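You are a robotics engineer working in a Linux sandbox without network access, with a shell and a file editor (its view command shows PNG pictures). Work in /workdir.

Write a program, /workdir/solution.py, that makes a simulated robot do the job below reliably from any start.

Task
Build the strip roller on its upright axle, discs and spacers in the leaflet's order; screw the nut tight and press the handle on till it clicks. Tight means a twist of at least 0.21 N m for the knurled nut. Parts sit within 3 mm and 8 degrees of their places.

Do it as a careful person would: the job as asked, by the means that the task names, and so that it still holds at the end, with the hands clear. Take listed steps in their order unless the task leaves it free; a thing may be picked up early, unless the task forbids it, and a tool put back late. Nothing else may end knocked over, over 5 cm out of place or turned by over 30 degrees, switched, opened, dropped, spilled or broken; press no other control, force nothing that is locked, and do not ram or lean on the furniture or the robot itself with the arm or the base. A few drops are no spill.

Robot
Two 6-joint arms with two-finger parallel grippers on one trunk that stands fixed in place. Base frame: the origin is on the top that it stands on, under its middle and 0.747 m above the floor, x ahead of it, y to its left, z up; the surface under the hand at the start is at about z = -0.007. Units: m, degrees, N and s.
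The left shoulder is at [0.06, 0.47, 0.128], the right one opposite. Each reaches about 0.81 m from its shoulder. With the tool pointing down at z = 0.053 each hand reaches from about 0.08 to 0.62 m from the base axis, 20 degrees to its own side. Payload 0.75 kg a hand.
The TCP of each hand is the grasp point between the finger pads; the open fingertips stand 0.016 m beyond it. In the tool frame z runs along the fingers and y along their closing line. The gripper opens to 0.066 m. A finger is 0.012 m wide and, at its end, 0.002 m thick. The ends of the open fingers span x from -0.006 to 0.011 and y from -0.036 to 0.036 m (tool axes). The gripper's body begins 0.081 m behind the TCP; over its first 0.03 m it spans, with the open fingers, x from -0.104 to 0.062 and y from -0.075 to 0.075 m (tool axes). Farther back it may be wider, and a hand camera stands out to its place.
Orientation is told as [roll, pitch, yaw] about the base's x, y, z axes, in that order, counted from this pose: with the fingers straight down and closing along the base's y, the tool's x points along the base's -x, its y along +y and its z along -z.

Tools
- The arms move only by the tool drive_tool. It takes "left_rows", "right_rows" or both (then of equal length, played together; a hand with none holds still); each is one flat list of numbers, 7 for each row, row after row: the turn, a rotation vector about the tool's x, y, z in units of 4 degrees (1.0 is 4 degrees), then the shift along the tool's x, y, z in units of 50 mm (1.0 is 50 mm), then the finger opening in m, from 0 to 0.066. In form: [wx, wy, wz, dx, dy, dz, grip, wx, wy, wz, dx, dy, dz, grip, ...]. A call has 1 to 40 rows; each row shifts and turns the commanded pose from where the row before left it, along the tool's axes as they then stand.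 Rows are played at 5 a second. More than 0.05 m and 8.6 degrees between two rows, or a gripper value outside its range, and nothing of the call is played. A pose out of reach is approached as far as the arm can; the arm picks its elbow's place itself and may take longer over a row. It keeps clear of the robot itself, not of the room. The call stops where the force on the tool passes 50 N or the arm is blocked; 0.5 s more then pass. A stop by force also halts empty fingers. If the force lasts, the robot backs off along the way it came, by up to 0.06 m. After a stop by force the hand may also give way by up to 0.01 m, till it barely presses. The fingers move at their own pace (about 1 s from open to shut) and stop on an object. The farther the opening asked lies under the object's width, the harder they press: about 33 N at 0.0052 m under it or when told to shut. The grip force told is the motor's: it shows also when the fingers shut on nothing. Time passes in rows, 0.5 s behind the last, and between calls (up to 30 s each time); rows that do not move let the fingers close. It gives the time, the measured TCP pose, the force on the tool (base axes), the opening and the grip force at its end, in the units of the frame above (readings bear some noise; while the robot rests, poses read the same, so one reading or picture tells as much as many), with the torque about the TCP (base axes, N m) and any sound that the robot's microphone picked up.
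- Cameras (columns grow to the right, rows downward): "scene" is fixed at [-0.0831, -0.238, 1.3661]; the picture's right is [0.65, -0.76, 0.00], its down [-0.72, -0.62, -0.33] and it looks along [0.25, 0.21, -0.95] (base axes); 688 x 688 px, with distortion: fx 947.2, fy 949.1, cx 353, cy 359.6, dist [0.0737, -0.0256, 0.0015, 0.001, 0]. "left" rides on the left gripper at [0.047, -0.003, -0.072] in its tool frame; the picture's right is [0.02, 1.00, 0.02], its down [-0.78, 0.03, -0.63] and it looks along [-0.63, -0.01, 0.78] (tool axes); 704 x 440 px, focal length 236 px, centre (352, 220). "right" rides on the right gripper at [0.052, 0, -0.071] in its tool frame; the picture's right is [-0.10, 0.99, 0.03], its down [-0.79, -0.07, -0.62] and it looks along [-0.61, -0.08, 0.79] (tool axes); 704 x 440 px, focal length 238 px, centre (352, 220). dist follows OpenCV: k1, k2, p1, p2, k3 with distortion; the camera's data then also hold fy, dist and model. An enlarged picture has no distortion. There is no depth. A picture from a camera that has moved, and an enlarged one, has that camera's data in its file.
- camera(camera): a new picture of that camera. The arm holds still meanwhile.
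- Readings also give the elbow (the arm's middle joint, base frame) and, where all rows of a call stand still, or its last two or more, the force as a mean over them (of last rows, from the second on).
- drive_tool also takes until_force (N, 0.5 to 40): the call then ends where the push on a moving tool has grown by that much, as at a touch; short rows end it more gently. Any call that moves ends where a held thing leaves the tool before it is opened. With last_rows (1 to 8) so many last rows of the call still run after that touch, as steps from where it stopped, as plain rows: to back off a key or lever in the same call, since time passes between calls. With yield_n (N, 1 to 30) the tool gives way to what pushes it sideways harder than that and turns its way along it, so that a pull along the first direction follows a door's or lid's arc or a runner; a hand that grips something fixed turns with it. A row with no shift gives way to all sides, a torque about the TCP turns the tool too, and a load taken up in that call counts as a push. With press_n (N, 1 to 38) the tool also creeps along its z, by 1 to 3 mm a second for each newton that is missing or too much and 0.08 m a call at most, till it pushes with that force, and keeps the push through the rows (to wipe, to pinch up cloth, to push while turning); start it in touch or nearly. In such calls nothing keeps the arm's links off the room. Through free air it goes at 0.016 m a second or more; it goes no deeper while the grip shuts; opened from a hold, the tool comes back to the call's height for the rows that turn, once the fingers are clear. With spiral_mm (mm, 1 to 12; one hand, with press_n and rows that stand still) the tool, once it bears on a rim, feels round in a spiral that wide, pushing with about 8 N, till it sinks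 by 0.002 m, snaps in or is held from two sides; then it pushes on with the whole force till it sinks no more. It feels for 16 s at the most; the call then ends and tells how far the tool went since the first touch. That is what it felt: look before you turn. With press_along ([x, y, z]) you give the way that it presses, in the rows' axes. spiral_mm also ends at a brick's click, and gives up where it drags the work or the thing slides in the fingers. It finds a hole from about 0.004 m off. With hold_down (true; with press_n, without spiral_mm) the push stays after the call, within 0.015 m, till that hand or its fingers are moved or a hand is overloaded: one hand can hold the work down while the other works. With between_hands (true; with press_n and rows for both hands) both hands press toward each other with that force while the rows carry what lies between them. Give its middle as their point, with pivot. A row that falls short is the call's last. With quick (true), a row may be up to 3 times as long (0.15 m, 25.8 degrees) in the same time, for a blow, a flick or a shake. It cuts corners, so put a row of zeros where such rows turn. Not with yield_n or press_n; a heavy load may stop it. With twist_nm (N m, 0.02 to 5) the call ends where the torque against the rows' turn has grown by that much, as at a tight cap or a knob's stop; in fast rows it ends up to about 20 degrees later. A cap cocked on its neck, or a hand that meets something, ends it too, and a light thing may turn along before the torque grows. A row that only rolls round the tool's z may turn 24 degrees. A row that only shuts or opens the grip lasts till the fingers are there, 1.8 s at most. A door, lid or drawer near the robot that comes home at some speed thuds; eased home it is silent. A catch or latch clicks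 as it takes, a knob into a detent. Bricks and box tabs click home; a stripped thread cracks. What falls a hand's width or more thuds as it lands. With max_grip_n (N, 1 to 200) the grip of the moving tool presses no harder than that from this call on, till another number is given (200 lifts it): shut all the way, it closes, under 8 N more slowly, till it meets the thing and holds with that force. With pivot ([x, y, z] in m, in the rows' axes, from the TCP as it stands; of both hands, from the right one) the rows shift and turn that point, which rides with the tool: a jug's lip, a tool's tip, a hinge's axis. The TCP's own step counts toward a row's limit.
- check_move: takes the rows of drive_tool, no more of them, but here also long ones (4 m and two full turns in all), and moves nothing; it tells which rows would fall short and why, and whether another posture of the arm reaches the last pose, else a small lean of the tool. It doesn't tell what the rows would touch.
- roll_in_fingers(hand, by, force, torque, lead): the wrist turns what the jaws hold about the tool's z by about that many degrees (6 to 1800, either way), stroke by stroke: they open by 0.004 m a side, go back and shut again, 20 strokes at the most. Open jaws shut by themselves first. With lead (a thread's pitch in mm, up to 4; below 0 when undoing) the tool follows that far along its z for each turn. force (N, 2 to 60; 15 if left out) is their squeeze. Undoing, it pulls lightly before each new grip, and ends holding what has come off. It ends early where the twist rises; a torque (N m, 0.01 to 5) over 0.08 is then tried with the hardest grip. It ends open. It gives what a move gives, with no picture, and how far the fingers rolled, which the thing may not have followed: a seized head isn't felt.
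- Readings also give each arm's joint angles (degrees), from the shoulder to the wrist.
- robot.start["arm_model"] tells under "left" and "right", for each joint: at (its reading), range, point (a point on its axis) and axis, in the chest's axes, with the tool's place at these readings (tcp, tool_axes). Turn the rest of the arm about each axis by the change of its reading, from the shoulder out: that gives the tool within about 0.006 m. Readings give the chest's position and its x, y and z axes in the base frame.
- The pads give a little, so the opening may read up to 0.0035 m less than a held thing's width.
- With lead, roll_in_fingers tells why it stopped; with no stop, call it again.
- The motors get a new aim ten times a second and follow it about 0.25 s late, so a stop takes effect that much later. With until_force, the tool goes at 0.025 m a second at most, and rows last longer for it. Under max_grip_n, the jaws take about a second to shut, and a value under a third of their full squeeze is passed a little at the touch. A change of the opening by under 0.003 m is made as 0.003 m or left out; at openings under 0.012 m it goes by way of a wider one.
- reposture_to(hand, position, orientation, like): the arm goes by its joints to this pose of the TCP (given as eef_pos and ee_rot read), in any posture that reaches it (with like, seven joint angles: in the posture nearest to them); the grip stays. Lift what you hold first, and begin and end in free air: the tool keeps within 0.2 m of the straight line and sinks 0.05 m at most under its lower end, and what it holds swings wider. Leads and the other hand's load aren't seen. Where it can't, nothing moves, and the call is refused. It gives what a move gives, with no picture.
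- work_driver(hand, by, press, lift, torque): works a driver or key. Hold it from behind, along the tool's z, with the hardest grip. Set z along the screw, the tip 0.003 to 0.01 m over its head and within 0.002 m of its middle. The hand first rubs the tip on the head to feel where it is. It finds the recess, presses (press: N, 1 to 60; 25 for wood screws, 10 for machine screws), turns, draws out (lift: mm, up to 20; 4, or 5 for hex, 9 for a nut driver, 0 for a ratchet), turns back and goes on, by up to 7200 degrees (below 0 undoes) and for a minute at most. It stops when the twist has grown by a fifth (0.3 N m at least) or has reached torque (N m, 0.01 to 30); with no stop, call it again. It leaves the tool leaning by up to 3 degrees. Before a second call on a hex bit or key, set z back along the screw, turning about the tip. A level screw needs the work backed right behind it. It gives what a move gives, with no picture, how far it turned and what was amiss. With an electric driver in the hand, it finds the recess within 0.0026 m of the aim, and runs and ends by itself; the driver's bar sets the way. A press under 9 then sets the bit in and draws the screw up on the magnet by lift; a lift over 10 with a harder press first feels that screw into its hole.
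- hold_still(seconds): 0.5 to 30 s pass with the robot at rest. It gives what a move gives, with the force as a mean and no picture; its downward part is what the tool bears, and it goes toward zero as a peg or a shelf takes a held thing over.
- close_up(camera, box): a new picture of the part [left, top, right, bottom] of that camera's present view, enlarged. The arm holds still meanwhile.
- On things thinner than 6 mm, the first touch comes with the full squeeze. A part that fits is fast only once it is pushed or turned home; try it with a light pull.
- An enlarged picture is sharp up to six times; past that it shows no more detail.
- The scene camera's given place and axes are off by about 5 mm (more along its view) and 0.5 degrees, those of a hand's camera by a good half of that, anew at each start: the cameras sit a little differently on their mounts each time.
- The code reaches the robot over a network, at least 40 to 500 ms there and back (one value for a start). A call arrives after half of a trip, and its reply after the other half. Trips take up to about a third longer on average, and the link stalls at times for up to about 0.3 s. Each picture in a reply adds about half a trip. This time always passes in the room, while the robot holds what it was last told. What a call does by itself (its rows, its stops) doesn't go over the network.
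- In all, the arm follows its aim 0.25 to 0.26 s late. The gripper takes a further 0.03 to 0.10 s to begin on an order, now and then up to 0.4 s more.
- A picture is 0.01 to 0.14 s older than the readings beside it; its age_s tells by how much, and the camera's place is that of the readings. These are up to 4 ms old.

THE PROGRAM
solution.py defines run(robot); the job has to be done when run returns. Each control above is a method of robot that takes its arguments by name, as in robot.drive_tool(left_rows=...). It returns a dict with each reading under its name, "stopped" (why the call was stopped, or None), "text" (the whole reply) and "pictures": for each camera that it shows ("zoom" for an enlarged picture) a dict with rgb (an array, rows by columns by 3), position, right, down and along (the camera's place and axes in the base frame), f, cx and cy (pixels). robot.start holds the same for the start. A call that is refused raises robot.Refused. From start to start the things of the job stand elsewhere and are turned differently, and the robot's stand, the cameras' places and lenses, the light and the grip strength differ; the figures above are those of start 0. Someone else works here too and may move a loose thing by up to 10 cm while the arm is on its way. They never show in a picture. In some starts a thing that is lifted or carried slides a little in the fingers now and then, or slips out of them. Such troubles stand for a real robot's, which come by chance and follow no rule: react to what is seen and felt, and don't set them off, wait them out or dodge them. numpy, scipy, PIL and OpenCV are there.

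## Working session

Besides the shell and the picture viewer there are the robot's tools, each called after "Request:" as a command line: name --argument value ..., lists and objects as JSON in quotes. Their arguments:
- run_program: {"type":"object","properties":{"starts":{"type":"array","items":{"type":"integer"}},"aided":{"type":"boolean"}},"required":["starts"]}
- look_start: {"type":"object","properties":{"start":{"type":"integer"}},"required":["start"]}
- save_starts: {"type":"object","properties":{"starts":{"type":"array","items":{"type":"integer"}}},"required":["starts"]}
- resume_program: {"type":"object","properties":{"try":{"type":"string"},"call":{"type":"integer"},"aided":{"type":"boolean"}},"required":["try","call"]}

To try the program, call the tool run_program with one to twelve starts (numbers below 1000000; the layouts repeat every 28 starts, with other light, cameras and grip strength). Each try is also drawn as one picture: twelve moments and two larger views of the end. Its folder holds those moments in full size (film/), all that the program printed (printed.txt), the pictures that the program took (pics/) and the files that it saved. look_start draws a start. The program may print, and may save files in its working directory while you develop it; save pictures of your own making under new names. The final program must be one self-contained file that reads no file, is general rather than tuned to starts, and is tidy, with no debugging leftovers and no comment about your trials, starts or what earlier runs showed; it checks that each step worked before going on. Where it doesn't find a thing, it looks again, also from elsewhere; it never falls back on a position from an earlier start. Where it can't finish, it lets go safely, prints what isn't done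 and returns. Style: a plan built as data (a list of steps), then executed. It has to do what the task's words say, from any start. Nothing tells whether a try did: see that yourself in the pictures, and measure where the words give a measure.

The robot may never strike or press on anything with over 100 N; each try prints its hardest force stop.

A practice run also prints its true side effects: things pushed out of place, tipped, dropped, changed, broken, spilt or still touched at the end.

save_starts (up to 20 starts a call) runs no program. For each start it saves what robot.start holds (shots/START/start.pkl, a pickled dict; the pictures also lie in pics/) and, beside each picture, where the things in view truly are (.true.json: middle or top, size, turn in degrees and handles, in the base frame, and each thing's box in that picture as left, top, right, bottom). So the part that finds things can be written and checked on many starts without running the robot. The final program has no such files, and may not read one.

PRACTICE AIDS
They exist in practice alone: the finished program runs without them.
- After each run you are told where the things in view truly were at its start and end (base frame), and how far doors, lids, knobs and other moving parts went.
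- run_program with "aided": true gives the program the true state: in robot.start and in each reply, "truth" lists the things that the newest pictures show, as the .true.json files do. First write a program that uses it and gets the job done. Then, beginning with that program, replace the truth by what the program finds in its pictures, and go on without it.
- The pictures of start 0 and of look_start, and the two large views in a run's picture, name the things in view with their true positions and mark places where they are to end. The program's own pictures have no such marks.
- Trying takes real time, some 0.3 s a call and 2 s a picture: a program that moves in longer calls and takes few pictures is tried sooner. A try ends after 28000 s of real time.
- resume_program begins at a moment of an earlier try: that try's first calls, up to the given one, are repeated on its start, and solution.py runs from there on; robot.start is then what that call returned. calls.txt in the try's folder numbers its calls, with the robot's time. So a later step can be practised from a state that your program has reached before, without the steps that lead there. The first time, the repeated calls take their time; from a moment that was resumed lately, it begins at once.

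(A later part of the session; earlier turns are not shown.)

```bash
cd /workdir && ls && wc -l src/*
```

```text
__pycache__
build.sh
cache
cs.py
dbg.py
ds.py
ed.py
fake.py
fit1.py
lib0.py
mont.py
pics
pnp0.py
pnp1.py
runs
shots
show.py
sn.py
sol.py
sol_old.py
solution.py
src
src_ctx2
start0
t1.py
t10.py
t11.py
t12.py
t13.py
t14.py
t15.py
t16.py
t17.py
t18.py
t19.py
t2.py
t20.py
t21.py
t3.py
t4.py
t5.py
t6.py
t7.py
t8.py
t9.py
tr.py
v
x1.py
x2.py
x3.py
x4.py
x5.py
x6.py
  196 src/p1_kinematics.py
  368 src/p2_vision.py
  177 src/p3_map.py
  205 src/p4_room.py
  214 src/p5_motion.py
  158 src/p6_job.py
  225 src/p7_handling.py
 1543 total
```

```bash
cd /workdir && cat src/p1* src/p2*
```

```text
"""Builds the strip roller on its upright axle.

The arms' readings are off by millimetres and degrees, so the program first maps the table and
calibrates both arms against that map with their own cameras. It then reads the leaflet, writes
the job down as a list of steps, and carries them out, checking each one before the next.
"""
import itertools
from dataclasses import dataclass, field
from functools import cached_property

import cv2
import numpy as np
from scipy import ndimage
from scipy.sparse.csgraph import dijkstra
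from scipy.spatial import cKDTree
from scipy.spatial.transform import Rotation

# ----------------------------------------------------------------------------- geometry

X, Y, Z = np.eye(3)
DOWN = np.diag([-1.0, 1.0, -1.0])
DEG = np.pi / 180


class Trouble(Exception):
    """Something did not go as planned."""


def rot(vector):
    return Rotation.from_rotvec(vector).as_matrix()


def rotvec(matrix):
    return Rotation.from_matrix(matrix).as_rotvec()


def norm(v):
    return np.linalg.norm(v, axis=-1)


def unit(v):
    return v / (norm(v)[..., None] + 1e-12)


def wrap(angle, period=2 * np.pi):
    return (angle + period / 2) % period - period / 2


def angle_between(a, b):
    return np.arctan2(norm(np.cross(a, b)), np.sum(a * b, axis=-1))


def swing(a, b):
    """The shortest rotation that takes direction a to direction b."""
    return rot(unit(np.cross(a, b) + 1e-9 * X) * angle_between(a, b))


def about(axis, angle):
    """Rotations about the coordinate axis 0, 1 or 2, for any array of angles."""
    i, j = (axis + 1) % 3, (axis + 2) % 3
    m = np.zeros(np.shape(angle) + (3, 3))
    m[..., axis, axis] = 1
    m[..., i, i] = m[..., j, j] = np.cos(angle)
    m[..., j, i] = np.sin(angle)
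    m[..., i, j] = -m[..., j, i]
    return m


def attitude(yaw, lean):
    """Tool axes with a level closing line and the fingers leaning toward the heading yaw."""
    return about(2, yaw) @ about(1, -np.asarray(lean)) @ DOWN


def heading(angle):
    return np.stack([np.cos(angle), np.sin(angle), np.zeros(np.shape(angle))], axis=-1)


def circle(radius, z=0.0, count=48):
    return heading(np.linspace(0, 2 * np.pi, count, endpoint=False)) * radius + z * Z


def lattice(low, high, step):
    """Points that fill a box, at most step apart, as an array with one axis for each direction."""
    axes = [np.linspace(a, b, int(np.ceil((b - a) / step - 1e-6)) + 1) for a, b in zip(low, high)]
    return np.stack(np.meshgrid(*axes, indexing="ij"), axis=-1)


def apply(R, v):
    return (R @ np.asarray(v)[..., None])[..., 0]


# ----------------------------------------------------------------------------- the arms

UPPER_ARM = np.array([0.05955, 0.0, 0.3])
FOREARM = 0.3
HAND = 0.19975
OPEN = 0.066
TIP = np.array([0.0, 0.0, 0.016])
JOINTS = [0, 1, 3, 4, 5, 6]


class Arm:
    """One arm's true kinematics, and how its readings differ from them."""

    def __init__(self, name, start):
        model = start["arm_model"][name]
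        self.name, self.white, self.width = name, np.ones(3), OPEN
        self.shoulder = np.add(model["point"][1], np.round(start["chest position"], 3))
        self.side = np.sign(self.shoulder[1])
        mirror = model["axis"][0][2]
        self.limits = np.sort(np.radians(model["range"])[JOINTS].T * [mirror, 1, 1, mirror, 1, mirror], axis=0)
        p, R = self.read_pose(start)
        c, C = picture_pose(start["pictures"][name])
        self.mount = R.T @ (c - p), R.T @ C
        # The errors: joint offsets, shift and tilt of the base, turn and shift of the camera on its mount.
        self.spread = np.r_[np.radians([1.5, 1, 1, 4, 3, 4]), 0.006, 0.006, 0.002, [0.5 * DEG] * 2,
                            [0.3 * DEG] * 3, [0.003] * 3]
        self.prior, self.errors = np.zeros((2, len(self.spread)))

    def read_pose(self, reply):
        R = Rotation.from_euler("xyz", reply[self.name + "_ee_rot"], degrees=True).as_matrix()
        return np.array(reply[self.name + "_eef_pos"]), R @ DOWN

    def links(self, q):
        """Elbow, wrist, TCP and tool axes for joint angles of any leading shape."""
        q = np.moveaxis(np.asarray(q), -1, 0)
        waist = about(2, q[0])
        fore = waist @ about(1, q[1] + q[2])
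        elbow = self.shoulder + waist @ about(1, q[1]) @ UPPER_ARM
        wrist = elbow + FOREARM * fore[..., 2]
        R = fore @ about(2, q[3]) @ about(1, q[4]) @ about(2, q[5])
        return elbow, wrist, wrist + HAND * R[..., 2], R

    def forward(self, q):
        return self.links(q)[2:]

    def inverse(self, p, R):
        """Elbow-up joint angles; those of a stretched arm where the pose is out of reach."""
        w = p - HAND * R[..., 2] - self.shoulder
        upper, kink = norm(UPPER_ARM), np.arctan2(UPPER_ARM[0], UPPER_ARM[2])
        bend = np.arccos(np.clip((norm(w) ** 2 - upper ** 2 - FOREARM ** 2) / (2 * upper * FOREARM), -1, 1))
        waist = np.arctan2(w[..., 1], w[..., 0])
        lift = np.arctan2(norm(w[..., :2]), w[..., 2])
        lift = lift - np.arctan2(FOREARM * np.sin(bend), upper + FOREARM * np.cos(bend))
        W = np.swapaxes(about(2, waist) @ about(1, lift + bend), -1, -2) @ R
        return np.stack([waist, lift - kink, bend + kink,
                         np.arctan2(W[..., 1, 2], W[..., 0, 2]),
                         np.arccos(np.clip(W[..., 2, 2], -1, 1)),
                         np.arctan2(W[..., 2, 1], -W[..., 2, 0])], axis=-1)

    def joints_at(self, reading):
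        """The true joint angles at a pose read as position and rotation vector."""
        tilt = rot(np.r_[self.errors[9:11], 0])
        p = (reading[..., :3] - self.shoulder) @ tilt.T + self.shoulder + self.errors[6:9]
        return self.inverse(p, tilt @ rot(reading[..., 3:])) + self.errors[:6]

    def as_read(self, q):
        """The pose that is read at true joint angles."""
        tilt = rot(np.r_[self.errors[9:11], 0])
        p, R = self.forward(q - self.errors[:6])
        return (p - self.shoulder - self.errors[6:9]) @ tilt + self.shoulder, tilt.T @ R

    def true_mount(self):
        turn = rot(self.errors[-6:-3])
        return TIP + turn @ (self.mount[0] + self.errors[-3:] - TIP), turn @ self.mount[1]

    def camera_pose(self, reading):
        (p, R), (c, C) = self.forward(self.joints_at(reading)), self.true_mount()
        return p + R @ c, R @ C

    def reading_of(self, picture):
        c, C = picture_pose(picture)
        R = C @ self.mount[1].T
        return np.r_[c - R @ self.mount[0], rotvec(R)]


class SceneCamera:
    """The fixed camera, with the same interface as an arm that carries one."""

    def __init__(self, start):
        self.name, self.white, self.width = "scene", np.ones(3), None
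        self.given = picture_pose(start["pictures"]["scene"])
        self.spread = np.r_[[0.5 * DEG] * 3, [0.006] * 3]
        self.prior, self.errors = np.zeros((2, len(self.spread)))

    def camera_pose(self, _reading):
        return self.given[0] + self.errors[3:], rot(self.errors[:3]) @ self.given[1]

    def reading_of(self, _picture):
        return np.zeros(6)


def picture_pose(picture):
    axes = np.array([picture["right"], picture["down"], picture["along"]], float).T
    return np.array(picture["position"], float), rot(rotvec(axes))


# ----------------------------------------------------------------------------- the kit
# Nominal sizes; the whole kit is larger or smaller by one factor, which is measured.


@dataclass(frozen=True)
class Shape:
    """A part with a bore along its z axis, centred on its middle."""
    radius: float
    height: float
    bore: float
    chamfer: float
    colour: str
    ripple: float = 0.0
    square: bool = False

    @cached_property
    def hull(self):
        half, rings = self.height / 2, []
        for inset, z in ((self.chamfer, half), (0, half - self.chamfer)):
            ring = circle(self.radius - inset)
            if self.square:
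                ring = circle(0.4 * self.radius - inset) @ about(2, 0.01)
                ring += np.sign(ring) * 0.6 * self.radius
            rings += [ring + z * Z, ring - z * Z]
        return np.vstack(rings)

    @cached_property
    def surface(self):
        rim, half = self.hull[96:144:2] * [1, 1, 0], self.height / 2
        return np.vstack([rim + z * Z for z in lattice([-half], [half], 0.008)] + [rim[::2] / 2 + half * Z])


SHAPES = {
    "disc": Shape(0.0273, 0.005, 0.0062, 0.0001, "plain", ripple=0.0006),
    "narrow spacer": Shape(0.013, 0.012, 0.0058, 0.0005, "orange"),
    "wide spacer": Shape(0.013, 0.024, 0.0058, 0.0005, "green"),
    "collar": Shape(0.016, 0.008, 0.0058, 0.0005, "plain"),
    "nut": Shape(0.0138, 0.011, 0.0045, 0.0005, "yellow", ripple=0.0001),
    "handle": Shape(0.0125, 0.062, 0.005, 0.0015, "brown", ripple=0.0001, square=True),
}
PEG_SEAT = 0.018

# ----------------------------------------------------------------------------- pictures

# A wedge that holds one finger, in tool axes, with y counted from the finger's inner face.
FINGER_WEDGE = np.array([[-0.003, -0.001, 0.017], [0.009, -0.001, 0.017], [-0.003, 0.004, 0.017],
                         [0.009, 0.004, 0.017], [-0.024, -0.002, -0.066], [0.032, -0.001, -0.066],
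                         [-0.024, 0.04, -0.066], [0.024, 0.025, -0.05]])


class View:
    """A picture, and where its camera stood according to the present calibration."""

    def __init__(self, carrier, picture):
        self.carrier, self.picture, self.key = carrier, picture, object()
        self.reading = carrier.reading_of(picture)
        self.rgb = np.asarray(picture["rgb"])
        self.f = picture["f"]
        self.centre = np.array([picture["cx"], picture["cy"]]) - 0.5
        self.size = np.array(self.rgb.shape[1::-1])
        self.width = carrier.width
        self.update()

    def update(self):
        self.c, self.C = self.carrier.camera_pose(self.reading)
        return self

    @property
    def tool(self):
        return self.carrier.forward(self.carrier.joints_at(self.reading))

    def local(self, points):
        return (points - self.c) @ self.C

    def project(self, points):
        v = self.local(points)
        return v[..., :2] / np.maximum(v[..., 2:], 1e-3) * self.f + self.centre

    def rays(self, pixels):
        v = (np.asarray(pixels) - self.centre) / self.f
        return unit(np.concatenate([v, np.ones_like(v[..., :1])], axis=-1) @ self.C.T)

    def on_plane(self, pixels, z):
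        d = self.rays(pixels)
        return self.c + d * (z - self.c[2]) / np.minimum(d[..., 2:], -1e-3)

    def shows(self, pixels, margin=0):
        return np.all((pixels >= margin) & (pixels <= self.size - 1 - margin), axis=-1)

    @cached_property
    def fingers(self):
        """The pixels that the hand's own fingers cover."""
        mask = np.zeros(self.rgb.shape[:2], np.uint8)
        for side in (-1, 1) if self.width is not None else ():
            p, R = self.tool
            corners = (FINGER_WEDGE + self.width / 2 * Y) * [1, side, 1] @ R.T + p
            cv2.fillConvexPoly(mask, cv2.convexHull(self.update().project(corners).astype(np.int32)), 1)
        return mask > 0

    def sees(self, points):
        """Whether points lie in the picture and not behind a finger."""
        pixels = self.project(points)
        seen = self.shows(pixels, 2)
        if self.width is None:
            return seen
        p, R = self.tool
        u = (pixels * seen[..., None]).astype(int)
        return seen & ~(self.fingers[u[..., 1], u[..., 0]] & (np.abs((points - p) @ R[:, 1]) > self.width / 2 + 0.004))

    def pixel_size(self, point):
        return max(self.local(point)[2], 1e-3) / self.f

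    @cached_property
    def tones(self):
        """White-balanced log brightness, red against green, and yellow against blue."""
        image = cv2.GaussianBlur(self.rgb.astype(np.float32), (0, 0), 0.7) / self.carrier.white
        r, g, b = np.moveaxis(np.log(image + 10), -1, 0)
        return np.dstack([(r + g + b) / 3, r - g, (r + g) / 2 - b]).astype(np.float32)

    def sample(self, pixels):
        grid = np.asarray(pixels, np.float32).reshape(-1, pixels.shape[-2], 2)
        values = cv2.remap(self.tones, grid, None, cv2.INTER_LINEAR, borderMode=cv2.BORDER_REPLICATE)
        return values.reshape(pixels.shape[:-1] + (3,))


def white_of(views):
    """The colour that a camera gives the grey table top."""
    grid = lattice([0.1, -0.4, 0], [0.55, 0.4, 0], 0.015).reshape(-1, 3)
    colours = []
    for view in views:
        u = view.project(grid[view.sees(grid)]).astype(int)
        colours.append(cv2.blur(view.rgb, (5, 5))[u[:, 1], u[:, 0]] + 1.0)
    colours = np.vstack(colours)
    level = colours.mean(axis=1)
    return np.median((colours / level[:, None])[level > 0.6 * np.percentile(level, 85)], axis=0)


def colour_mask(tones, colour):
    red, yellow = tones[..., 1], tones[..., 2]
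    strength, hue = np.hypot(red, yellow), np.degrees(np.arctan2(yellow, red))
    if colour == "plain":
        return strength < 0.22
    if colour == "green":
        return (strength > 0.3) & (red < -0.25) & (yellow > 0.35 * red)
    return (strength > 0.3) & (hue > 15) & (hue < 105)


def blobs(view, colour):
    """Connected patches of one colour family, each as an array of pixels."""
    labels, _ = ndimage.label(colour_mask(view.tones, colour))
    for index, where in enumerate(ndimage.find_objects(labels), 1):
        rows, columns = np.nonzero(labels[where] == index)
        if len(rows) >= 6:
            yield np.c_[columns + where[1].start, rows + where[0].start].astype(float)


# ----------------------------------------------------------------------------- fitting edges

TINTED = np.array([0.35, 1.0, 1.0], np.float32)
NEUTRAL = np.array([1.0, 1.0, 1.0], np.float32)


def outline(view, points, count):
    """Evenly spaced points on the outline of a convex body, with outward picture normals."""
    pixels = view.project(points)
    order = cv2.convexHull(pixels.astype(np.float32), returnPoints=False)[:, 0]
    order = np.r_[order, order[0]]
    steps = np.diff(pixels[order], axis=0)
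    along = np.r_[0, np.cumsum(norm(steps) + 1e-9)]
    at = (np.arange(count) + 0.5) / count * along[-1]
    k = np.searchsorted(along, at) - 1
    share = ((at - along[k]) / (along[k + 1] - along[k]))[:, None]
    return (points[order[k]] * (1 - share) + points[order[k + 1]] * share,
            unit(steps[k][:, ::-1] * [1, -1]))


def segment(view, a, b, count):
    """Points along a straight edge, with their picture normals."""
    points = np.linspace(a, b, count)
    return points, unit((view.project(points + 1e-3 * (b - a)) - view.project(points))[:, ::-1] * [1, -1])


def edge_profiles(view, pixels, normals, reach, weights):
    """Edge strength across each sample, at offsets of up to reach pixels."""
    step = max(0.25, reach / 40)
    half, lag = int(np.ceil(reach / step)), int(np.ceil(1.0 / step))
    offsets = np.arange(-half - lag, half + lag + 1) * step
    line = pixels[:, None] + offsets[None, :, None] * normals[:, None]
    aside = normals[:, None, ::-1] * [1, -1]
    values = sum(view.sample(line + k * aside) for k in (-1, 0, 1)) / 3 * weights
    return offsets[lag:-lag], norm(values[:, 2 * lag:] - values[:, :-2 * lag])


def find_edges(view, pixels, normals, reach, weights):
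    """The most likely edge across each sample, and how far it can be trusted (0 to 1)."""
    offsets, strength = edge_profiles(view, pixels, normals, reach, weights)
    middle = strength[:, 1:-1]
    peaks = middle * (middle >= strength[:, :-2]) * (middle >= strength[:, 2:])
    k = np.argmax(peaks * np.exp(-(offsets[1:-1] / reach) ** 2), axis=1)
    rows = np.arange(len(k))
    before, at, after = strength[rows, k], strength[rows, k + 1], strength[rows, k + 2]
    nudge = np.clip(0.5 * (after - before) / np.maximum(2 * at - before - after, 1e-6), -1, 1)
    found = pixels + (offsets[k + 1] + nudge * (offsets[1] - offsets[0]))[:, None] * normals
    return found, np.clip(peaks[rows, k] / 0.05 - 0.5, 0, 1) * view.shows(found, 2)


def fit_edges(views, model, spread, reach, weights=NEUTRAL, ripple=0.0):
    """Adjusts a few parameters from zero till the model's edges lie on the pictures' edges.

    model(view, x) gives a function from parameters to sample points, and the samples' normals.
    Returns the parameters and the share of the samples in view that found their edge.
    """
    spread = np.asarray(spread, float)
    x, support = np.zeros(len(spread)), 0.0
    for span in np.maximum(np.geomspace(reach, 0.0005, 4), 0.0005 + 2.5 * ripple).repeat(2):
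        rows, gaps, trust, tolerance, shown = [], [], [], [], 0
        for view in views:
            place, normals = model(view, x)
            points = place(x)
            pixels, size = view.project(points), view.pixel_size(points.mean(axis=0))
            found, good = find_edges(view, pixels, normals, max(span / size, 2.0), weights)
            moves = [view.project(place(x + 0.01 * d)) - pixels for d in np.diag(spread)]
            rows.append(100 * np.sum(np.array(moves) * normals, axis=2).T)
            gaps.append(np.sum((found - pixels) * normals, axis=1))
            seen = view.sees(points)
            trust.append(good * seen)
            tolerance.append(np.full(len(good), max(0.4 * span / size, 0.6)))
            shown += seen.sum()
        J, gap, trust, tolerance = np.vstack(rows), *map(np.concatenate, (gaps, trust, tolerance))
        step = np.zeros(len(x))
        for _ in range(6):
            w = trust / (tolerance ** 2 + (gap - J @ step) ** 2)
            step = np.linalg.solve(J.T * w @ J + np.eye(len(x)), J.T @ (w * gap) - x / spread)
        x = x + step * spread
        support = np.sum(trust * (np.abs(gap - J @ step) < 1.5 * tolerance)) / max(shown, 0.6 * len(gap))
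    return x, support


def fit_part(views, kind, scale, p, R, reach, shifts=np.eye(3) * 0.02, turns=()):
    """Fits a part's outline, free to shift along and turn about the given vectors."""
    shape = SHAPES[kind]
    shifts, turns = np.reshape(shifts, (-1, 3)), np.reshape(turns, (-1, 3))

    def pose(x):
        return p + x[:len(shifts)] @ shifts, rot(x[len(shifts):] @ turns) @ R

    def model(view, x):
        c, C = pose(x)
        points, normals = outline(view, scale * shape.hull @ C.T + c, 101)
        body = (points - c) @ C

        def place(y):
            c, C = pose(y)
            return body @ C.T + c
        return place, normals

    weights = NEUTRAL if shape.colour == "plain" else TINTED
    x, support = fit_edges(views, model, np.ones(len(shifts) + len(turns)), reach, weights, shape.ripple)
    return *pose(x), support


# ----------------------------------------------------------------------------- finding parts

TABLE_LOW, TABLE_HIGH = np.array([-0.06, -0.55]), np.array([0.72, 0.68])


def on_table(point):
    return np.all((point[..., :2] > TABLE_LOW) & (point[..., :2] < TABLE_HIGH), axis=-1)


def ring_candidates(view, wanted):
    """Places where two concentric circles show, for each wanted (kind, scale, top height)."""
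    cell = 0.001
    xs, ys = (np.arange(a, b, cell, dtype=np.float32) for a, b in zip(TABLE_LOW, TABLE_HIGH))
    coarse = view.shows(view.project(np.dstack(np.meshgrid(xs[::10], ys[::10], 0.0, indexing="ij"))))
    if coarse.sum() < 20:
        return
    xs, ys = (v[10 * k.min():10 * k.max() + 10] for v, k in zip((xs, ys), np.nonzero(coarse)))
    pixels = view.project(np.dstack(np.meshgrid(xs, ys, 0.0, indexing="ij")))
    image = cv2.GaussianBlur(view.sample(pixels)[..., 0], (0, 0), 0.6)
    gx, gy = np.gradient(image)
    weight = view.shows(pixels, 2) / (gx ** 2 + gy ** 2 + 0.012 ** 2)
    for kind, scale, top in wanted:
        shape = SHAPES[kind]
        grow = scale * view.c[2] / (view.c[2] - top) / cell
        half = int(shape.radius * grow) + 4
        i, j = np.mgrid[-half:half + 1, -half:half + 1]
        bands = [np.exp(-0.5 * ((np.hypot(i, j) - r * grow) / 0.7) ** 2) for r in (shape.radius, shape.bore)]
        kernel = sum(b / b.sum() for b in bands) / 2 * np.exp(2j * np.arctan2(j, i))
        score = (cv2.filter2D((gx ** 2 - gy ** 2) * weight, -1, kernel.real)
                 + cv2.filter2D(2 * gx * gy * weight, -1, kernel.imag))
        for a, b in np.argwhere((score > 0.42) & (score == cv2.dilate(score, np.ones((21, 21))))):
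            yield kind, scale, view.on_plane(pixels[a, b], top) - scale * shape.height / 2 * Z, score[a, b]


def yellowness(tones):
    """0 for red, 1 for yellow, whatever the brightness."""
    red, blue = np.exp(tones[..., 1]), np.exp(tones[..., 1] / 2 - tones[..., 2])
    return (1 - blue) / np.maximum(red - blue, 1e-3)


def face_tones(view, kind, scale, p, R=np.eye(3)):
    shape = SHAPES[kind]
    ring = circle((shape.radius + shape.bore) / 2, shape.height / 2, 24)
    return view.sample(view.project(scale * ring @ R.T + p))


def has_colour(view, kind, scale, p, R=np.eye(3)):
    """Whether the part's top face is evenly of its colour, and its bore stands out from it."""
    shape = SHAPES[kind]
    face = face_tones(view, kind, scale, p, R)
    middle = np.median(face, axis=0)
    inside = np.vstack([circle(k * shape.bore, shape.height / 2, 12) for k in (0.3, 0.7)])
    bore = view.sample(view.project(scale * inside @ R.T + p))
    uneven, contrast = (np.percentile(norm(t - middle), 75) for t in (face, bore))
    return colour_mask(face, shape.colour).mean() > 0.8 and uneven < 0.15 and contrast > max(0.06, 1.5 * uneven)


def align_to_blobs(view, marks, doubt):
    """Pairs known coloured places with patches in a picture whose camera may be turned by doubt.

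    marks holds (point, colour, area in square metres); the result maps their indices to rays.
    """
    seen = [(colour, b) for colour in ("orange", "green") for b in blobs(view, colour)]
    if len(seen) < 2 or len(marks) < 2:
        return {}
    rays = view.rays([b.mean(axis=0) for _, b in seen])
    solid = np.array([len(b) for _, b in seen]) * (rays @ view.C[:, 2]) ** 3 / view.f ** 2
    offsets = np.array([m[0] for m in marks]) - view.c
    aims = unit(offsets)
    ratio = solid * (norm(offsets) ** 2 / [m[2] for m in marks])[:, None]
    alike = np.array([[(m[1] == "green") == (c == "green") for c, _ in seen] for m in marks])
    alike &= (ratio > 0.35) & (ratio < 2.2) & (aims @ rays.T > np.cos(3 * doubt))
    best, best_score = {}, 0.0
    for (i, a), (j, b) in itertools.combinations(np.argwhere(alike), 2):
        apart = norm(aims[i] - aims[j])
        if apart < 0.1 or abs(apart - norm(rays[a] - rays[b])) > 0.03:
            continue
        turn = Rotation.align_vectors(rays[[a, b]], aims[[i, j]])[0]
        miss = np.where(alike, norm(turn.apply(aims)[:, None] - rays), 1.0)
        score = np.exp(-(miss.min(axis=1) / 0.025) ** 2).sum() - 0.2 * (turn.magnitude() / doubt) ** 2
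        if score > best_score:
            best = {k: rays[row.argmin()] for k, row in enumerate(miss) if row.min() < 0.03}
            best_score = score
    return best


# The straight pieces of a fingertip's outline, as (x, z) on the plane of its inner face.
FINGER_OUTLINE = np.array([[[-0.0015, 0.016], [0.0075, 0.016]],
                           [[-0.00215, 0.015], [-0.0055, -0.007]],
                           [[0.0099, 0.012], [0.0156, -0.007]]])


def camera_shift(arm, views):
    """How far the hand's camera sits from its given place, judged by the open fingertips."""
    view = View(arm, dict(views[0].picture, rgb=np.mean([v.rgb for v in views], axis=0)))
    view.c, view.C = arm.mount
    edges = [np.insert(piece, 1, side * OPEN / 2, axis=1) for side in (-1, 1) for piece in FINGER_OUTLINE]
    points, normals = map(np.vstack, zip(*(segment(view, a, b, 16) for a, b in edges)))
    inward = np.repeat(np.tile([-Z, X, -X], (2, 1)), 16, axis=0) * 0.0015
    shifts = np.array(list(itertools.product(np.arange(-0.012, 0.0121, 0.001), np.arange(-0.01, 0.0101, 0.0005),
                                             np.arange(-0.012, 0.0121, 0.001))))
    outside, inside = (view.sample(view.project(points + k * inward - shifts[:, None]))[..., 0] for k in (-1, 1))
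    rough = shifts[np.argmax(np.minimum(outside - inside, 0.6).sum(axis=1))]
    fine, support = fit_edges([view], lambda *_: (lambda x: points - rough - x, normals), [0.003] * 3, 0.001)
    return rough + fine, support
```

```bash
cd /workdir && cat src/p3* src/p4*
```

```text
# ----------------------------------------------------------------------------- map and calibration

KIT = {"disc": 7, "narrow spacer": 4, "wide spacer": 2, "collar": 2, "nut": 1, "handle": 1}
LOOK_ALIKES = ["narrow spacer", "nut"]
USUAL_PLACES = [(kind, kind == "disc") for kind in KIT if kind != "handle"]


@dataclass(eq=False)
class Part:
    """A part at rest in one place; once it moves it becomes a new one."""
    kind: str
    p: np.ndarray
    R: np.ndarray = field(default_factory=lambda: np.eye(3))
    on_peg: bool = False
    there: bool = True
    hues: list = field(default_factory=list)

    @property
    def upright(self):
        return self.R[2, 2] > 0.7

    @property
    def hue(self):
        return np.percentile(self.hues, 30)

    def points(self, scale):
        return scale * SHAPES[self.kind].surface @ self.R.T + self.p


class Map:
    """The parts on the table and the cameras' errors, adjusted together to all sightings."""

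    def __init__(self, carriers):
        self.carriers = carriers
        self.parts, self.sightings = [], {}
        self.table, self.scale, self.scale_doubt = -0.005, 1.0, 0.1

    def loose(self, kind=None):
        return [part for part in self.parts if part.there and kind in (None, part.kind)]

    def rest_height(self, kind, on_peg=False):
        return self.table + self.scale * (SHAPES[kind].height / 2 + PEG_SEAT * on_peg)

    def times_seen(self, part):
        return sum(key[1] is part for key in self.sightings)

    def measure(self, view, kind, guess, reach):
        """Where an upright part lies by its outline alone, or None if it is not there."""
        if not view.sees(guess) or view.pixel_size(guess) > 0.2 * SHAPES[kind].radius:
            return None
        ray = unit(guess - view.c)
        side = unit(np.cross(ray, Z + 1e-3 * X))
        depth = norm(guess - view.c) * self.scale_doubt + reach
        shifts = [2 * reach * side, 2 * reach * np.cross(ray, side), depth * ray]
        p, _, support = fit_part([view], kind, self.scale, guess, np.eye(3), reach, shifts)
        if support > 0.72 and abs((p - guess) @ ray) < 1.5 * depth and has_colour(view, kind, self.scale, p):
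            return p
        return None

    def record(self, view, part, p, kind=None):
        v, blur, radius = view.local(p), view.pixel_size(p), SHAPES[kind or part.kind].radius
        doubts = np.hypot(0.25 * blur, 0.00025) / norm(v), np.hypot(0.5 * blur + 1500 * blur ** 2, 0.00005) / radius
        self.sightings[view.key, part] = (view.carrier, np.r_[view.reading, v / (self.scale * radius), doubts])
        part.hues.append(np.median(yellowness(face_tones(view, part.kind, self.scale, p))))

    def resight(self, view, reach=0.004):
        """Records every known part that the picture shows where it is expected."""
        for part in self.loose():
            new = part.upright and (view.key, part) not in self.sightings
            p = self.measure(view, part.kind, part.p, reach) if new else None
            if p is not None:
                self.record(view, part, p)

    def lock_on(self, view, doubt, least):
        """Records known parts in a picture from a camera that is not calibrated yet."""
        parts = [part for part in self.loose() if part.kind != "collar" and part.upright]
        marks = [(part.p + 0.004 * Z, "orange", 7e-5) if part.kind == "disc"
                 else (part.p, SHAPES[part.kind].colour, 6e-4) for part in parts]
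        pairs = align_to_blobs(view, marks, doubt)
        for k, ray in pairs.items() if len(pairs) >= least else ():
            guess = view.c + ray * norm(marks[k][0] - view.c) + parts[k].p - marks[k][0]
            p = self.measure(view, parts[k].kind, guess, 0.004)
            if p is not None:
                self.record(view, parts[k], p)

    def discover(self, view, places=USUAL_PLACES):
        """Finds upright parts, given as (kind, on a peg), anywhere in a picture."""
        scales = [self.scale] if self.scale_doubt < 0.05 else [0.95, 1.0, 1.05]
        wanted = [(kind, s, self.rest_height(kind, peg) + SHAPES[kind].height / 2)
                  for kind, peg in places for s in (scales if peg else [self.scale])]
        found = []
        for kind, s, guess, _ in sorted(ring_candidates(view, wanted), key=lambda c: -c[3]):
            steep = unit(view.c - guess)[2] > 0.4
            if not steep or any(norm(guess - part.p) < 0.02 for part in found) or not has_colour(view, kind, s, guess):
                continue
            peg = guess[2] > self.rest_height(kind) + PEG_SEAT / 2
            if kind == "disc" and peg != has_peg(view, guess):
                continue
            p = self.measure(view, kind, guess, 0.002)
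            if p is None:
                continue
            place = view.on_plane(view.project(p), self.rest_height(kind, peg))
            known = [part for part in self.loose() if norm(part.p - place) < 0.015
                     and (part.kind == kind or {part.kind, kind} == set(LOOK_ALIKES))]
            part = known[0] if known else Part(kind, place, on_peg=peg)
            if not known:
                self.parts.append(part)
            self.record(view, part, p, kind)
            found.append(part)
        return found

    def sort_out(self):
        """Drops false finds beyond the kit's numbers, and tells the nut from the narrow spacers."""
        for kinds in (["disc"], ["wide spacer"], ["collar"], LOOK_ALIKES):
            parts = sorted((part for part in self.parts if part.kind in kinds), key=self.times_seen, reverse=True)
            for k, part in enumerate(parts):
                if k >= sum(KIT[kind] for kind in kinds) or self.times_seen(part) < 3:
                    self.parts.remove(part)
        alike = sorted((part for part in self.parts if part.kind in LOOK_ALIKES), key=lambda part: part.hue)
        for part in alike:
            part.kind = "narrow spacer"
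        if len(alike) > 1 and alike[-1].hue > alike[-2].hue + 0.1 or len(alike) == sum(map(KIT.get, LOOK_ALIKES)):
            alike[-1].kind = "nut"

    def adjust(self):
        """Solves for the cameras' errors, the table's height, the kit's size and the places."""
        parts = [part for part in self.parts if self.times_seen(part)]
        if not parts:
            return
        index = {part: k for k, part in enumerate(parts)}
        lifts = np.array([SHAPES[part.kind].height / 2 + PEG_SEAT * part.on_peg for part in parts])
        radii = np.array([[SHAPES[part.kind].radius] for part in parts])
        groups = []
        for carrier in self.carriers:
            own = [(index[part], row) for (_, part), (c, row) in self.sightings.items()
                   if c is carrier and part in index]
            if own:
                groups.append((carrier, *map(np.array, zip(*own))))
        cuts = np.cumsum([len(c.spread) for c in self.carriers])
        spread = np.concatenate([c.spread for c in self.carriers] + [[0.01, 0.05], np.full(2 * len(parts), 0.05)])
        prior = np.concatenate([c.prior for c in self.carriers] + [[-0.005, 1.0]] + [part.p[:2] for part in parts])

        def misses(x):
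            *errors, rest = np.split(prior + x * spread, cuts)
            for carrier, values in zip(self.carriers, errors):
                carrier.errors = values
            self.table, self.scale = rest[:2]
            places = np.c_[rest[2:].reshape(-1, 2), self.table + self.scale * lifts]
            out = []
            for carrier, which, rows in groups:
                c, C = carrier.camera_pose(rows[:, :6])
                v, seen = ((places[which] - c)[:, None] @ C)[:, 0], rows[:, 6:9] * self.scale * radii[which]
                out.append(np.c_[(unit(v) - unit(seen)) / rows[:, 9:10], np.log(norm(v) / norm(seen)) / rows[:, 10]])
            return np.vstack(out), places

        x = np.concatenate([c.errors for c in self.carriers] + [[self.table, self.scale], prior[cuts[-1] + 2:]])
        x = (x - prior) / spread
        for _ in range(12):
            miss = misses(x)[0]
            J = np.array([(misses(x + 1e-4 * d)[0] - miss).ravel() for d in np.eye(len(x))]).T * 1e4
            usual = np.concatenate([np.full(len(m), max(2.0, np.median(norm(m))))
                                    for m in np.split(miss, np.cumsum([len(g[1]) for g in groups])[:-1])])
            w = np.repeat(1 / (1 + (norm(miss) / usual) ** 2), 4)
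            step = np.linalg.solve(J.T * w @ J + np.eye(len(x)), -J.T @ (w * miss.ravel()) - x)
            x = x + step
            if np.abs(step).max() < 0.005:
                break
        self.misses, places = misses(x)
        for part, p in zip(parts, places):
            part.p = p


def has_peg(view, p):
    spots = np.vstack([circle(0.002, z, 8) for z in (0.002, 0.005)]) + p
    return colour_mask(view.sample(view.project(spots)) * 1.5, "orange").mean() > 0.4



# ----------------------------------------------------------------------------- the rest of the table

def stereo_points(view, others):
    """Edge points of a picture, placed in depth by matching them in pictures taken beside it."""
    slope = np.abs(np.gradient(view.tones[..., 0], axis=1))
    keep = (slope > 0.016) & (slope >= cv2.dilate(slope, np.ones((3, 5))))
    pixels = np.argwhere(keep & ~ndimage.binary_dilation(view.fingers, iterations=3))[:, ::-1]
    pixels = pixels[::len(pixels) // 4000 + 1]
    patches = pixels[:, None] + np.mgrid[-3:4, -2:3:2].reshape(2, -1).T
    rays = view.rays(patches).astype(np.float32)
    depths = 1 / np.linspace(1 / 0.14, 1 / 0.9, 130)

    def shades(picture, u):
        values = picture.sample(u)[..., 0]
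        return values - 0.8 * values.mean(axis=1, keepdims=True)

    own = shades(view, patches)
    cost = np.array([np.max([norm(shades(other, other.project(view.c + depth * rays)) - own) for other in others], axis=0)
                     for depth in depths]) / norm(own - own.mean(axis=1, keepdims=True))
    best = cost.argmin(axis=0)
    rival = np.where(np.abs(np.arange(len(depths))[:, None] - best) > 3, cost, np.inf).min(axis=0)
    return (view.c + depths[best, None] * view.rays(pixels))[cost.min(axis=0) < 0.75 * np.minimum(rival, 1)]


def point_cloud(sweeps):
    """Surface points on which the pictures of more than one place agree."""
    sets = [stereo_points(b, [a, c]) for sweep in sweeps for a, b, c in zip(sweep, sweep[1:], sweep[2:])]
    points = np.vstack(sets)
    points = points[sum(cKDTree(own).query(points)[0] < 0.008 for own in sets) >= 2]
    return points[cKDTree(points).query(points, k=5)[0][:, -1] < 0.025]


def warm_map(views, height, cell=0.002):
    """For each spot of a level plane, the share of the pictures that show it in a warm colour."""
    grid = lattice([*TABLE_LOW, height], [*TABLE_HIGH, height], cell)[:, :, 0]
    warm, seen = np.zeros((2, *grid.shape[:2]), np.float32)
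    for view in views:
        sees = view.sees(grid)
        warm += sees & colour_mask(view.sample(view.project(grid)) * 1.2, "orange")
        seen += sees
    return grid, warm / np.maximum(seen, 1)


def find_rectangles(grid, share, depth, width, yaws, count):
    """The places and turns at which a filled rectangle matches the map best, with their scores."""
    cell = grid[1, 0, 0] - grid[0, 0, 0]
    half = int(np.hypot(depth, width) / 2 / cell) + 6
    offsets = np.dstack([*np.mgrid[-half:half + 1, -half:half + 1] * cell])
    scores = []
    for yaw in yaws:
        outside = np.max(np.abs(offsets @ about(2, yaw)[:2, :2]) - [depth / 2, width / 2], axis=-1)
        inner, outer = np.clip(-outside / cell, 0, 1), np.clip(outside / cell, 0, 1) * (outside < 0.008)
        scores.append(cv2.filter2D(share ** 2, -1, inner / inner.sum() - outer / outer.sum()))
    best, turn = np.max(scores, axis=0), np.argmax(scores, axis=0)
    peaks = sorted(map(tuple, np.argwhere((best == cv2.dilate(best, np.ones((25, 25)))) & (best > 0.1))),
                   key=lambda k: -best[k])
    return [(grid[k].copy(), yaws[turn[k]], best[k]) for k in peaks[:count]]


def lying(yaw):
    """The axes of a part that lies on its side, its z pointing along the heading yaw."""
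    return about(2, yaw) @ about(1, np.pi / 2)


def fit_lying(views, kind, scale, p, R, reach, rise=0.001):
    return fit_part(views, kind, scale, p, R, reach, np.diag([0.01, 0.01, rise]), [0.3 * Z])


def find_handles(views, scale, table):
    """Places where the handle may lie, the likeliest first."""
    shape = SHAPES["handle"]
    grid, share = warm_map(views, table + scale * shape.radius)
    found = []
    for p, yaw, score in find_rectangles(grid, share, scale * shape.height, 2 * scale * shape.radius,
                                         np.arange(0, 180, 6) * DEG, 8):
        near = sorted((view for view in views if view.sees(p)), key=lambda view: view.pixel_size(p))[:5]
        if near:
            p, R, support = fit_lying(near, "handle", scale, p, lying(yaw), 0.004)
            found.append((support + 0.3 * score, p, R))
    return [(p, R) for score, p, R in sorted(found, key=lambda item: -item[0]) if score > 0.65]


STAND_PLATE = np.array([0.080, 0.124, 0.008])
STAND_BLOCK = np.array([0.068, 0.076, 0.052])


@dataclass
class Leaflet:
    """The leaflet's plane: its lower left corner, its axes as the reader sees them, and its width."""
    corner: np.ndarray
    right: np.ndarray
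    up: np.ndarray
    width: float

    def at(self, u, v):
        """Points of the page, in units of its width."""
        return self.corner + self.width * (np.multiply.outer(u, self.right) + np.multiply.outer(v, self.up))


def find_leaflet(cloud, stand, table):
    """The leaning page nearest to the stand."""
    points = cloud[(cloud[:, 2] > table + 0.03) & (norm((cloud - stand)[:, :2]) > 0.08)]
    near = points[norm((points - stand)[:, :2]) < 0.38]
    if len(near) < 100:
        raise Trouble("the leaflet is not to be seen")
    a, b, c = near[np.random.default_rng(0).integers(len(near), size=(3, 400))]
    normals = unit(np.cross(b - a, c - a))
    close = np.abs(normals @ near.T - np.sum(normals * a, axis=1)[:, None]) < 0.005
    page = near[close[np.argmax(close.sum(axis=1) * (norm(normals) > 0.5))]]
    middle = page.mean(axis=0)
    normal = np.linalg.svd(page - middle, full_matrices=False)[2][2]
    normal *= np.sign(normal @ (stand - middle))
    right = unit(np.cross(Z, normal))
    up = np.cross(normal, right)
    along = np.sort((points[np.abs((points - middle) @ normal) < 0.007] - middle) @ right)
    along = max(np.split(along, np.nonzero(np.diff(along) > 0.045)[0] + 1), key=len)
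    left_edge, right_edge = np.percentile(along, [0.7, 99.3])
    return Leaflet(middle + left_edge * right + (table - middle[2]) / up[2] * up, right, up, right_edge - left_edge)


PAGE_HEIGHT = 0.73
SPACER_ICONS = [(0.713, 0.625), (0.95, 0.625), (0.24, 0.42), (0.477, 0.42), (0.713, 0.42), (0.95, 0.42)]


def read_spacers(leaflet, views):
    """The spacers of the leaflet's frames 3 to 8, each None if its icon cannot be made out."""
    across, upward = np.meshgrid(np.linspace(-0.05, 0.05, 30), np.linspace(-0.04, 0.04, 24))
    spacers = []
    for u, v in SPACER_ICONS:
        patch = leaflet.at(u + across, v + upward)
        tones = [1.3 * view.sample(view.project(patch)) for view in views if view.sees(patch).all()]
        votes = {kind: sum(0.04 < colour_mask(t, SHAPES[kind].colour).mean() < 0.4 for t in tones)
                 for kind in ("narrow spacer", "wide spacer")}
        spacers.append(max(votes, key=votes.get) if max(votes.values()) > 2 * min(votes.values()) else None)
    return spacers


FLANGE_HEIGHT, SHAFT_LENGTH, THREAD_LENGTH = 0.079, 0.146, 0.032
FLANGE_RADIUS, SHAFT_RADIUS, THREAD_RADIUS = 0.015, 0.005, 0.0038


class Axle:
    """The line from the middle of the axle's flange to its tip, and the parts stacked on it."""

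    def __init__(self, stand, yaw, scale):
        self.stand, self.yaw, self.scale = stand, yaw, scale
        self.foot = stand + scale * FLANGE_HEIGHT * Z
        self.tip = self.foot + scale * (SHAFT_LENGTH + THREAD_LENGTH) * Z
        self.stack, self.filled = [], 0.0

    @property
    def up(self):
        return unit(self.tip - self.foot)

    @property
    def axes(self):
        return swing(Z, self.up) @ about(2, self.yaw)

    def seat(self, kind):
        """Where the middle of the next part belongs."""
        return self.foot + (self.filled + self.scale * SHAPES[kind].height / 2) * self.up

    def fit(self, views, reach):
        """Moves the line to where the pictures show it; gives the share of edges found."""
        length, s = norm(self.tip - self.foot), self.scale
        shoulder = length - s * THREAD_LENGTH
        rods = [(s * SHAFT_RADIUS, self.filled + 0.004, shoulder - 0.003, 40),
                (s * THREAD_RADIUS, max(shoulder, self.filled) + 0.003, length - 0.003, 30)]
        point = np.vstack([circle(s * r, length - s * back) for r, back in ((0.0029, 0), (0.0039, 0.0014), (0.0039, 0.004))])

        def placed(points, x):
            share = points[:, 2:] / length
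            foot, tip = self.foot + x[:3], self.tip + x[:3] + np.r_[x[3:5], 0]
            return points * [1, 1, 0] * (1 + x[5]) + foot * (1 - share) + tip * share

        def model(view, x):
            side = unit(np.cross(self.tip - view.c, Z))
            body, normals = outline(view, point + placed(length * Z[None], x) - length * Z, 90)
            cap = normals @ unit(view.project(self.tip + 0.01 * Z) - view.project(self.tip)) > 0.3
            pieces = [(body[cap] - placed(length * Z[None], x) + length * Z, normals[cap])]
            for k, (radius, low, high, count) in itertools.product((-1, 1), rods):
                if high > low + 0.005:
                    line = np.linspace(low * Z, high * Z, count) + k * radius * side
                    pieces.append((line, segment(view, *placed(line[[0, -1]], x), count)[1]))
            body, normals = map(np.vstack, zip(*pieces))
            return lambda y: placed(body, y), normals

        x, support = fit_edges(views, model, [0.001 if self.stack else reach] * 3 + [reach, reach, 0.03], reach)
        if support > 0.5:
            self.foot, self.tip = placed(np.outer([0, length], Z), x)
        return support

    def points(self):
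        """Points on the axle and on what it carries."""
        rods = [(self.scale * SHAFT_RADIUS, 0.0, norm(self.tip - self.foot)), (0.018, -0.025, 0.0)]
        rods += [(self.scale * SHAPES[kind].radius * (1.4 if SHAPES[kind].square else 1.0), low, high)
                 for kind, low, high in self.stack]
        return np.vstack([circle(radius, 0.0, int(900 * radius) + 2) + self.foot + height * self.up
                          for radius, low, high in rods for height in lattice([low], [high], 0.006)])

    def stand_points(self):
        boxes = [lattice(size * [-0.5, -0.5, 0], size * [0.5, 0.5, 1], 0.006) for size in (STAND_PLATE, STAND_BLOCK)]
        return np.vstack([box.reshape(-1, 3) for box in boxes]) @ about(2, self.yaw).T + self.stand
```

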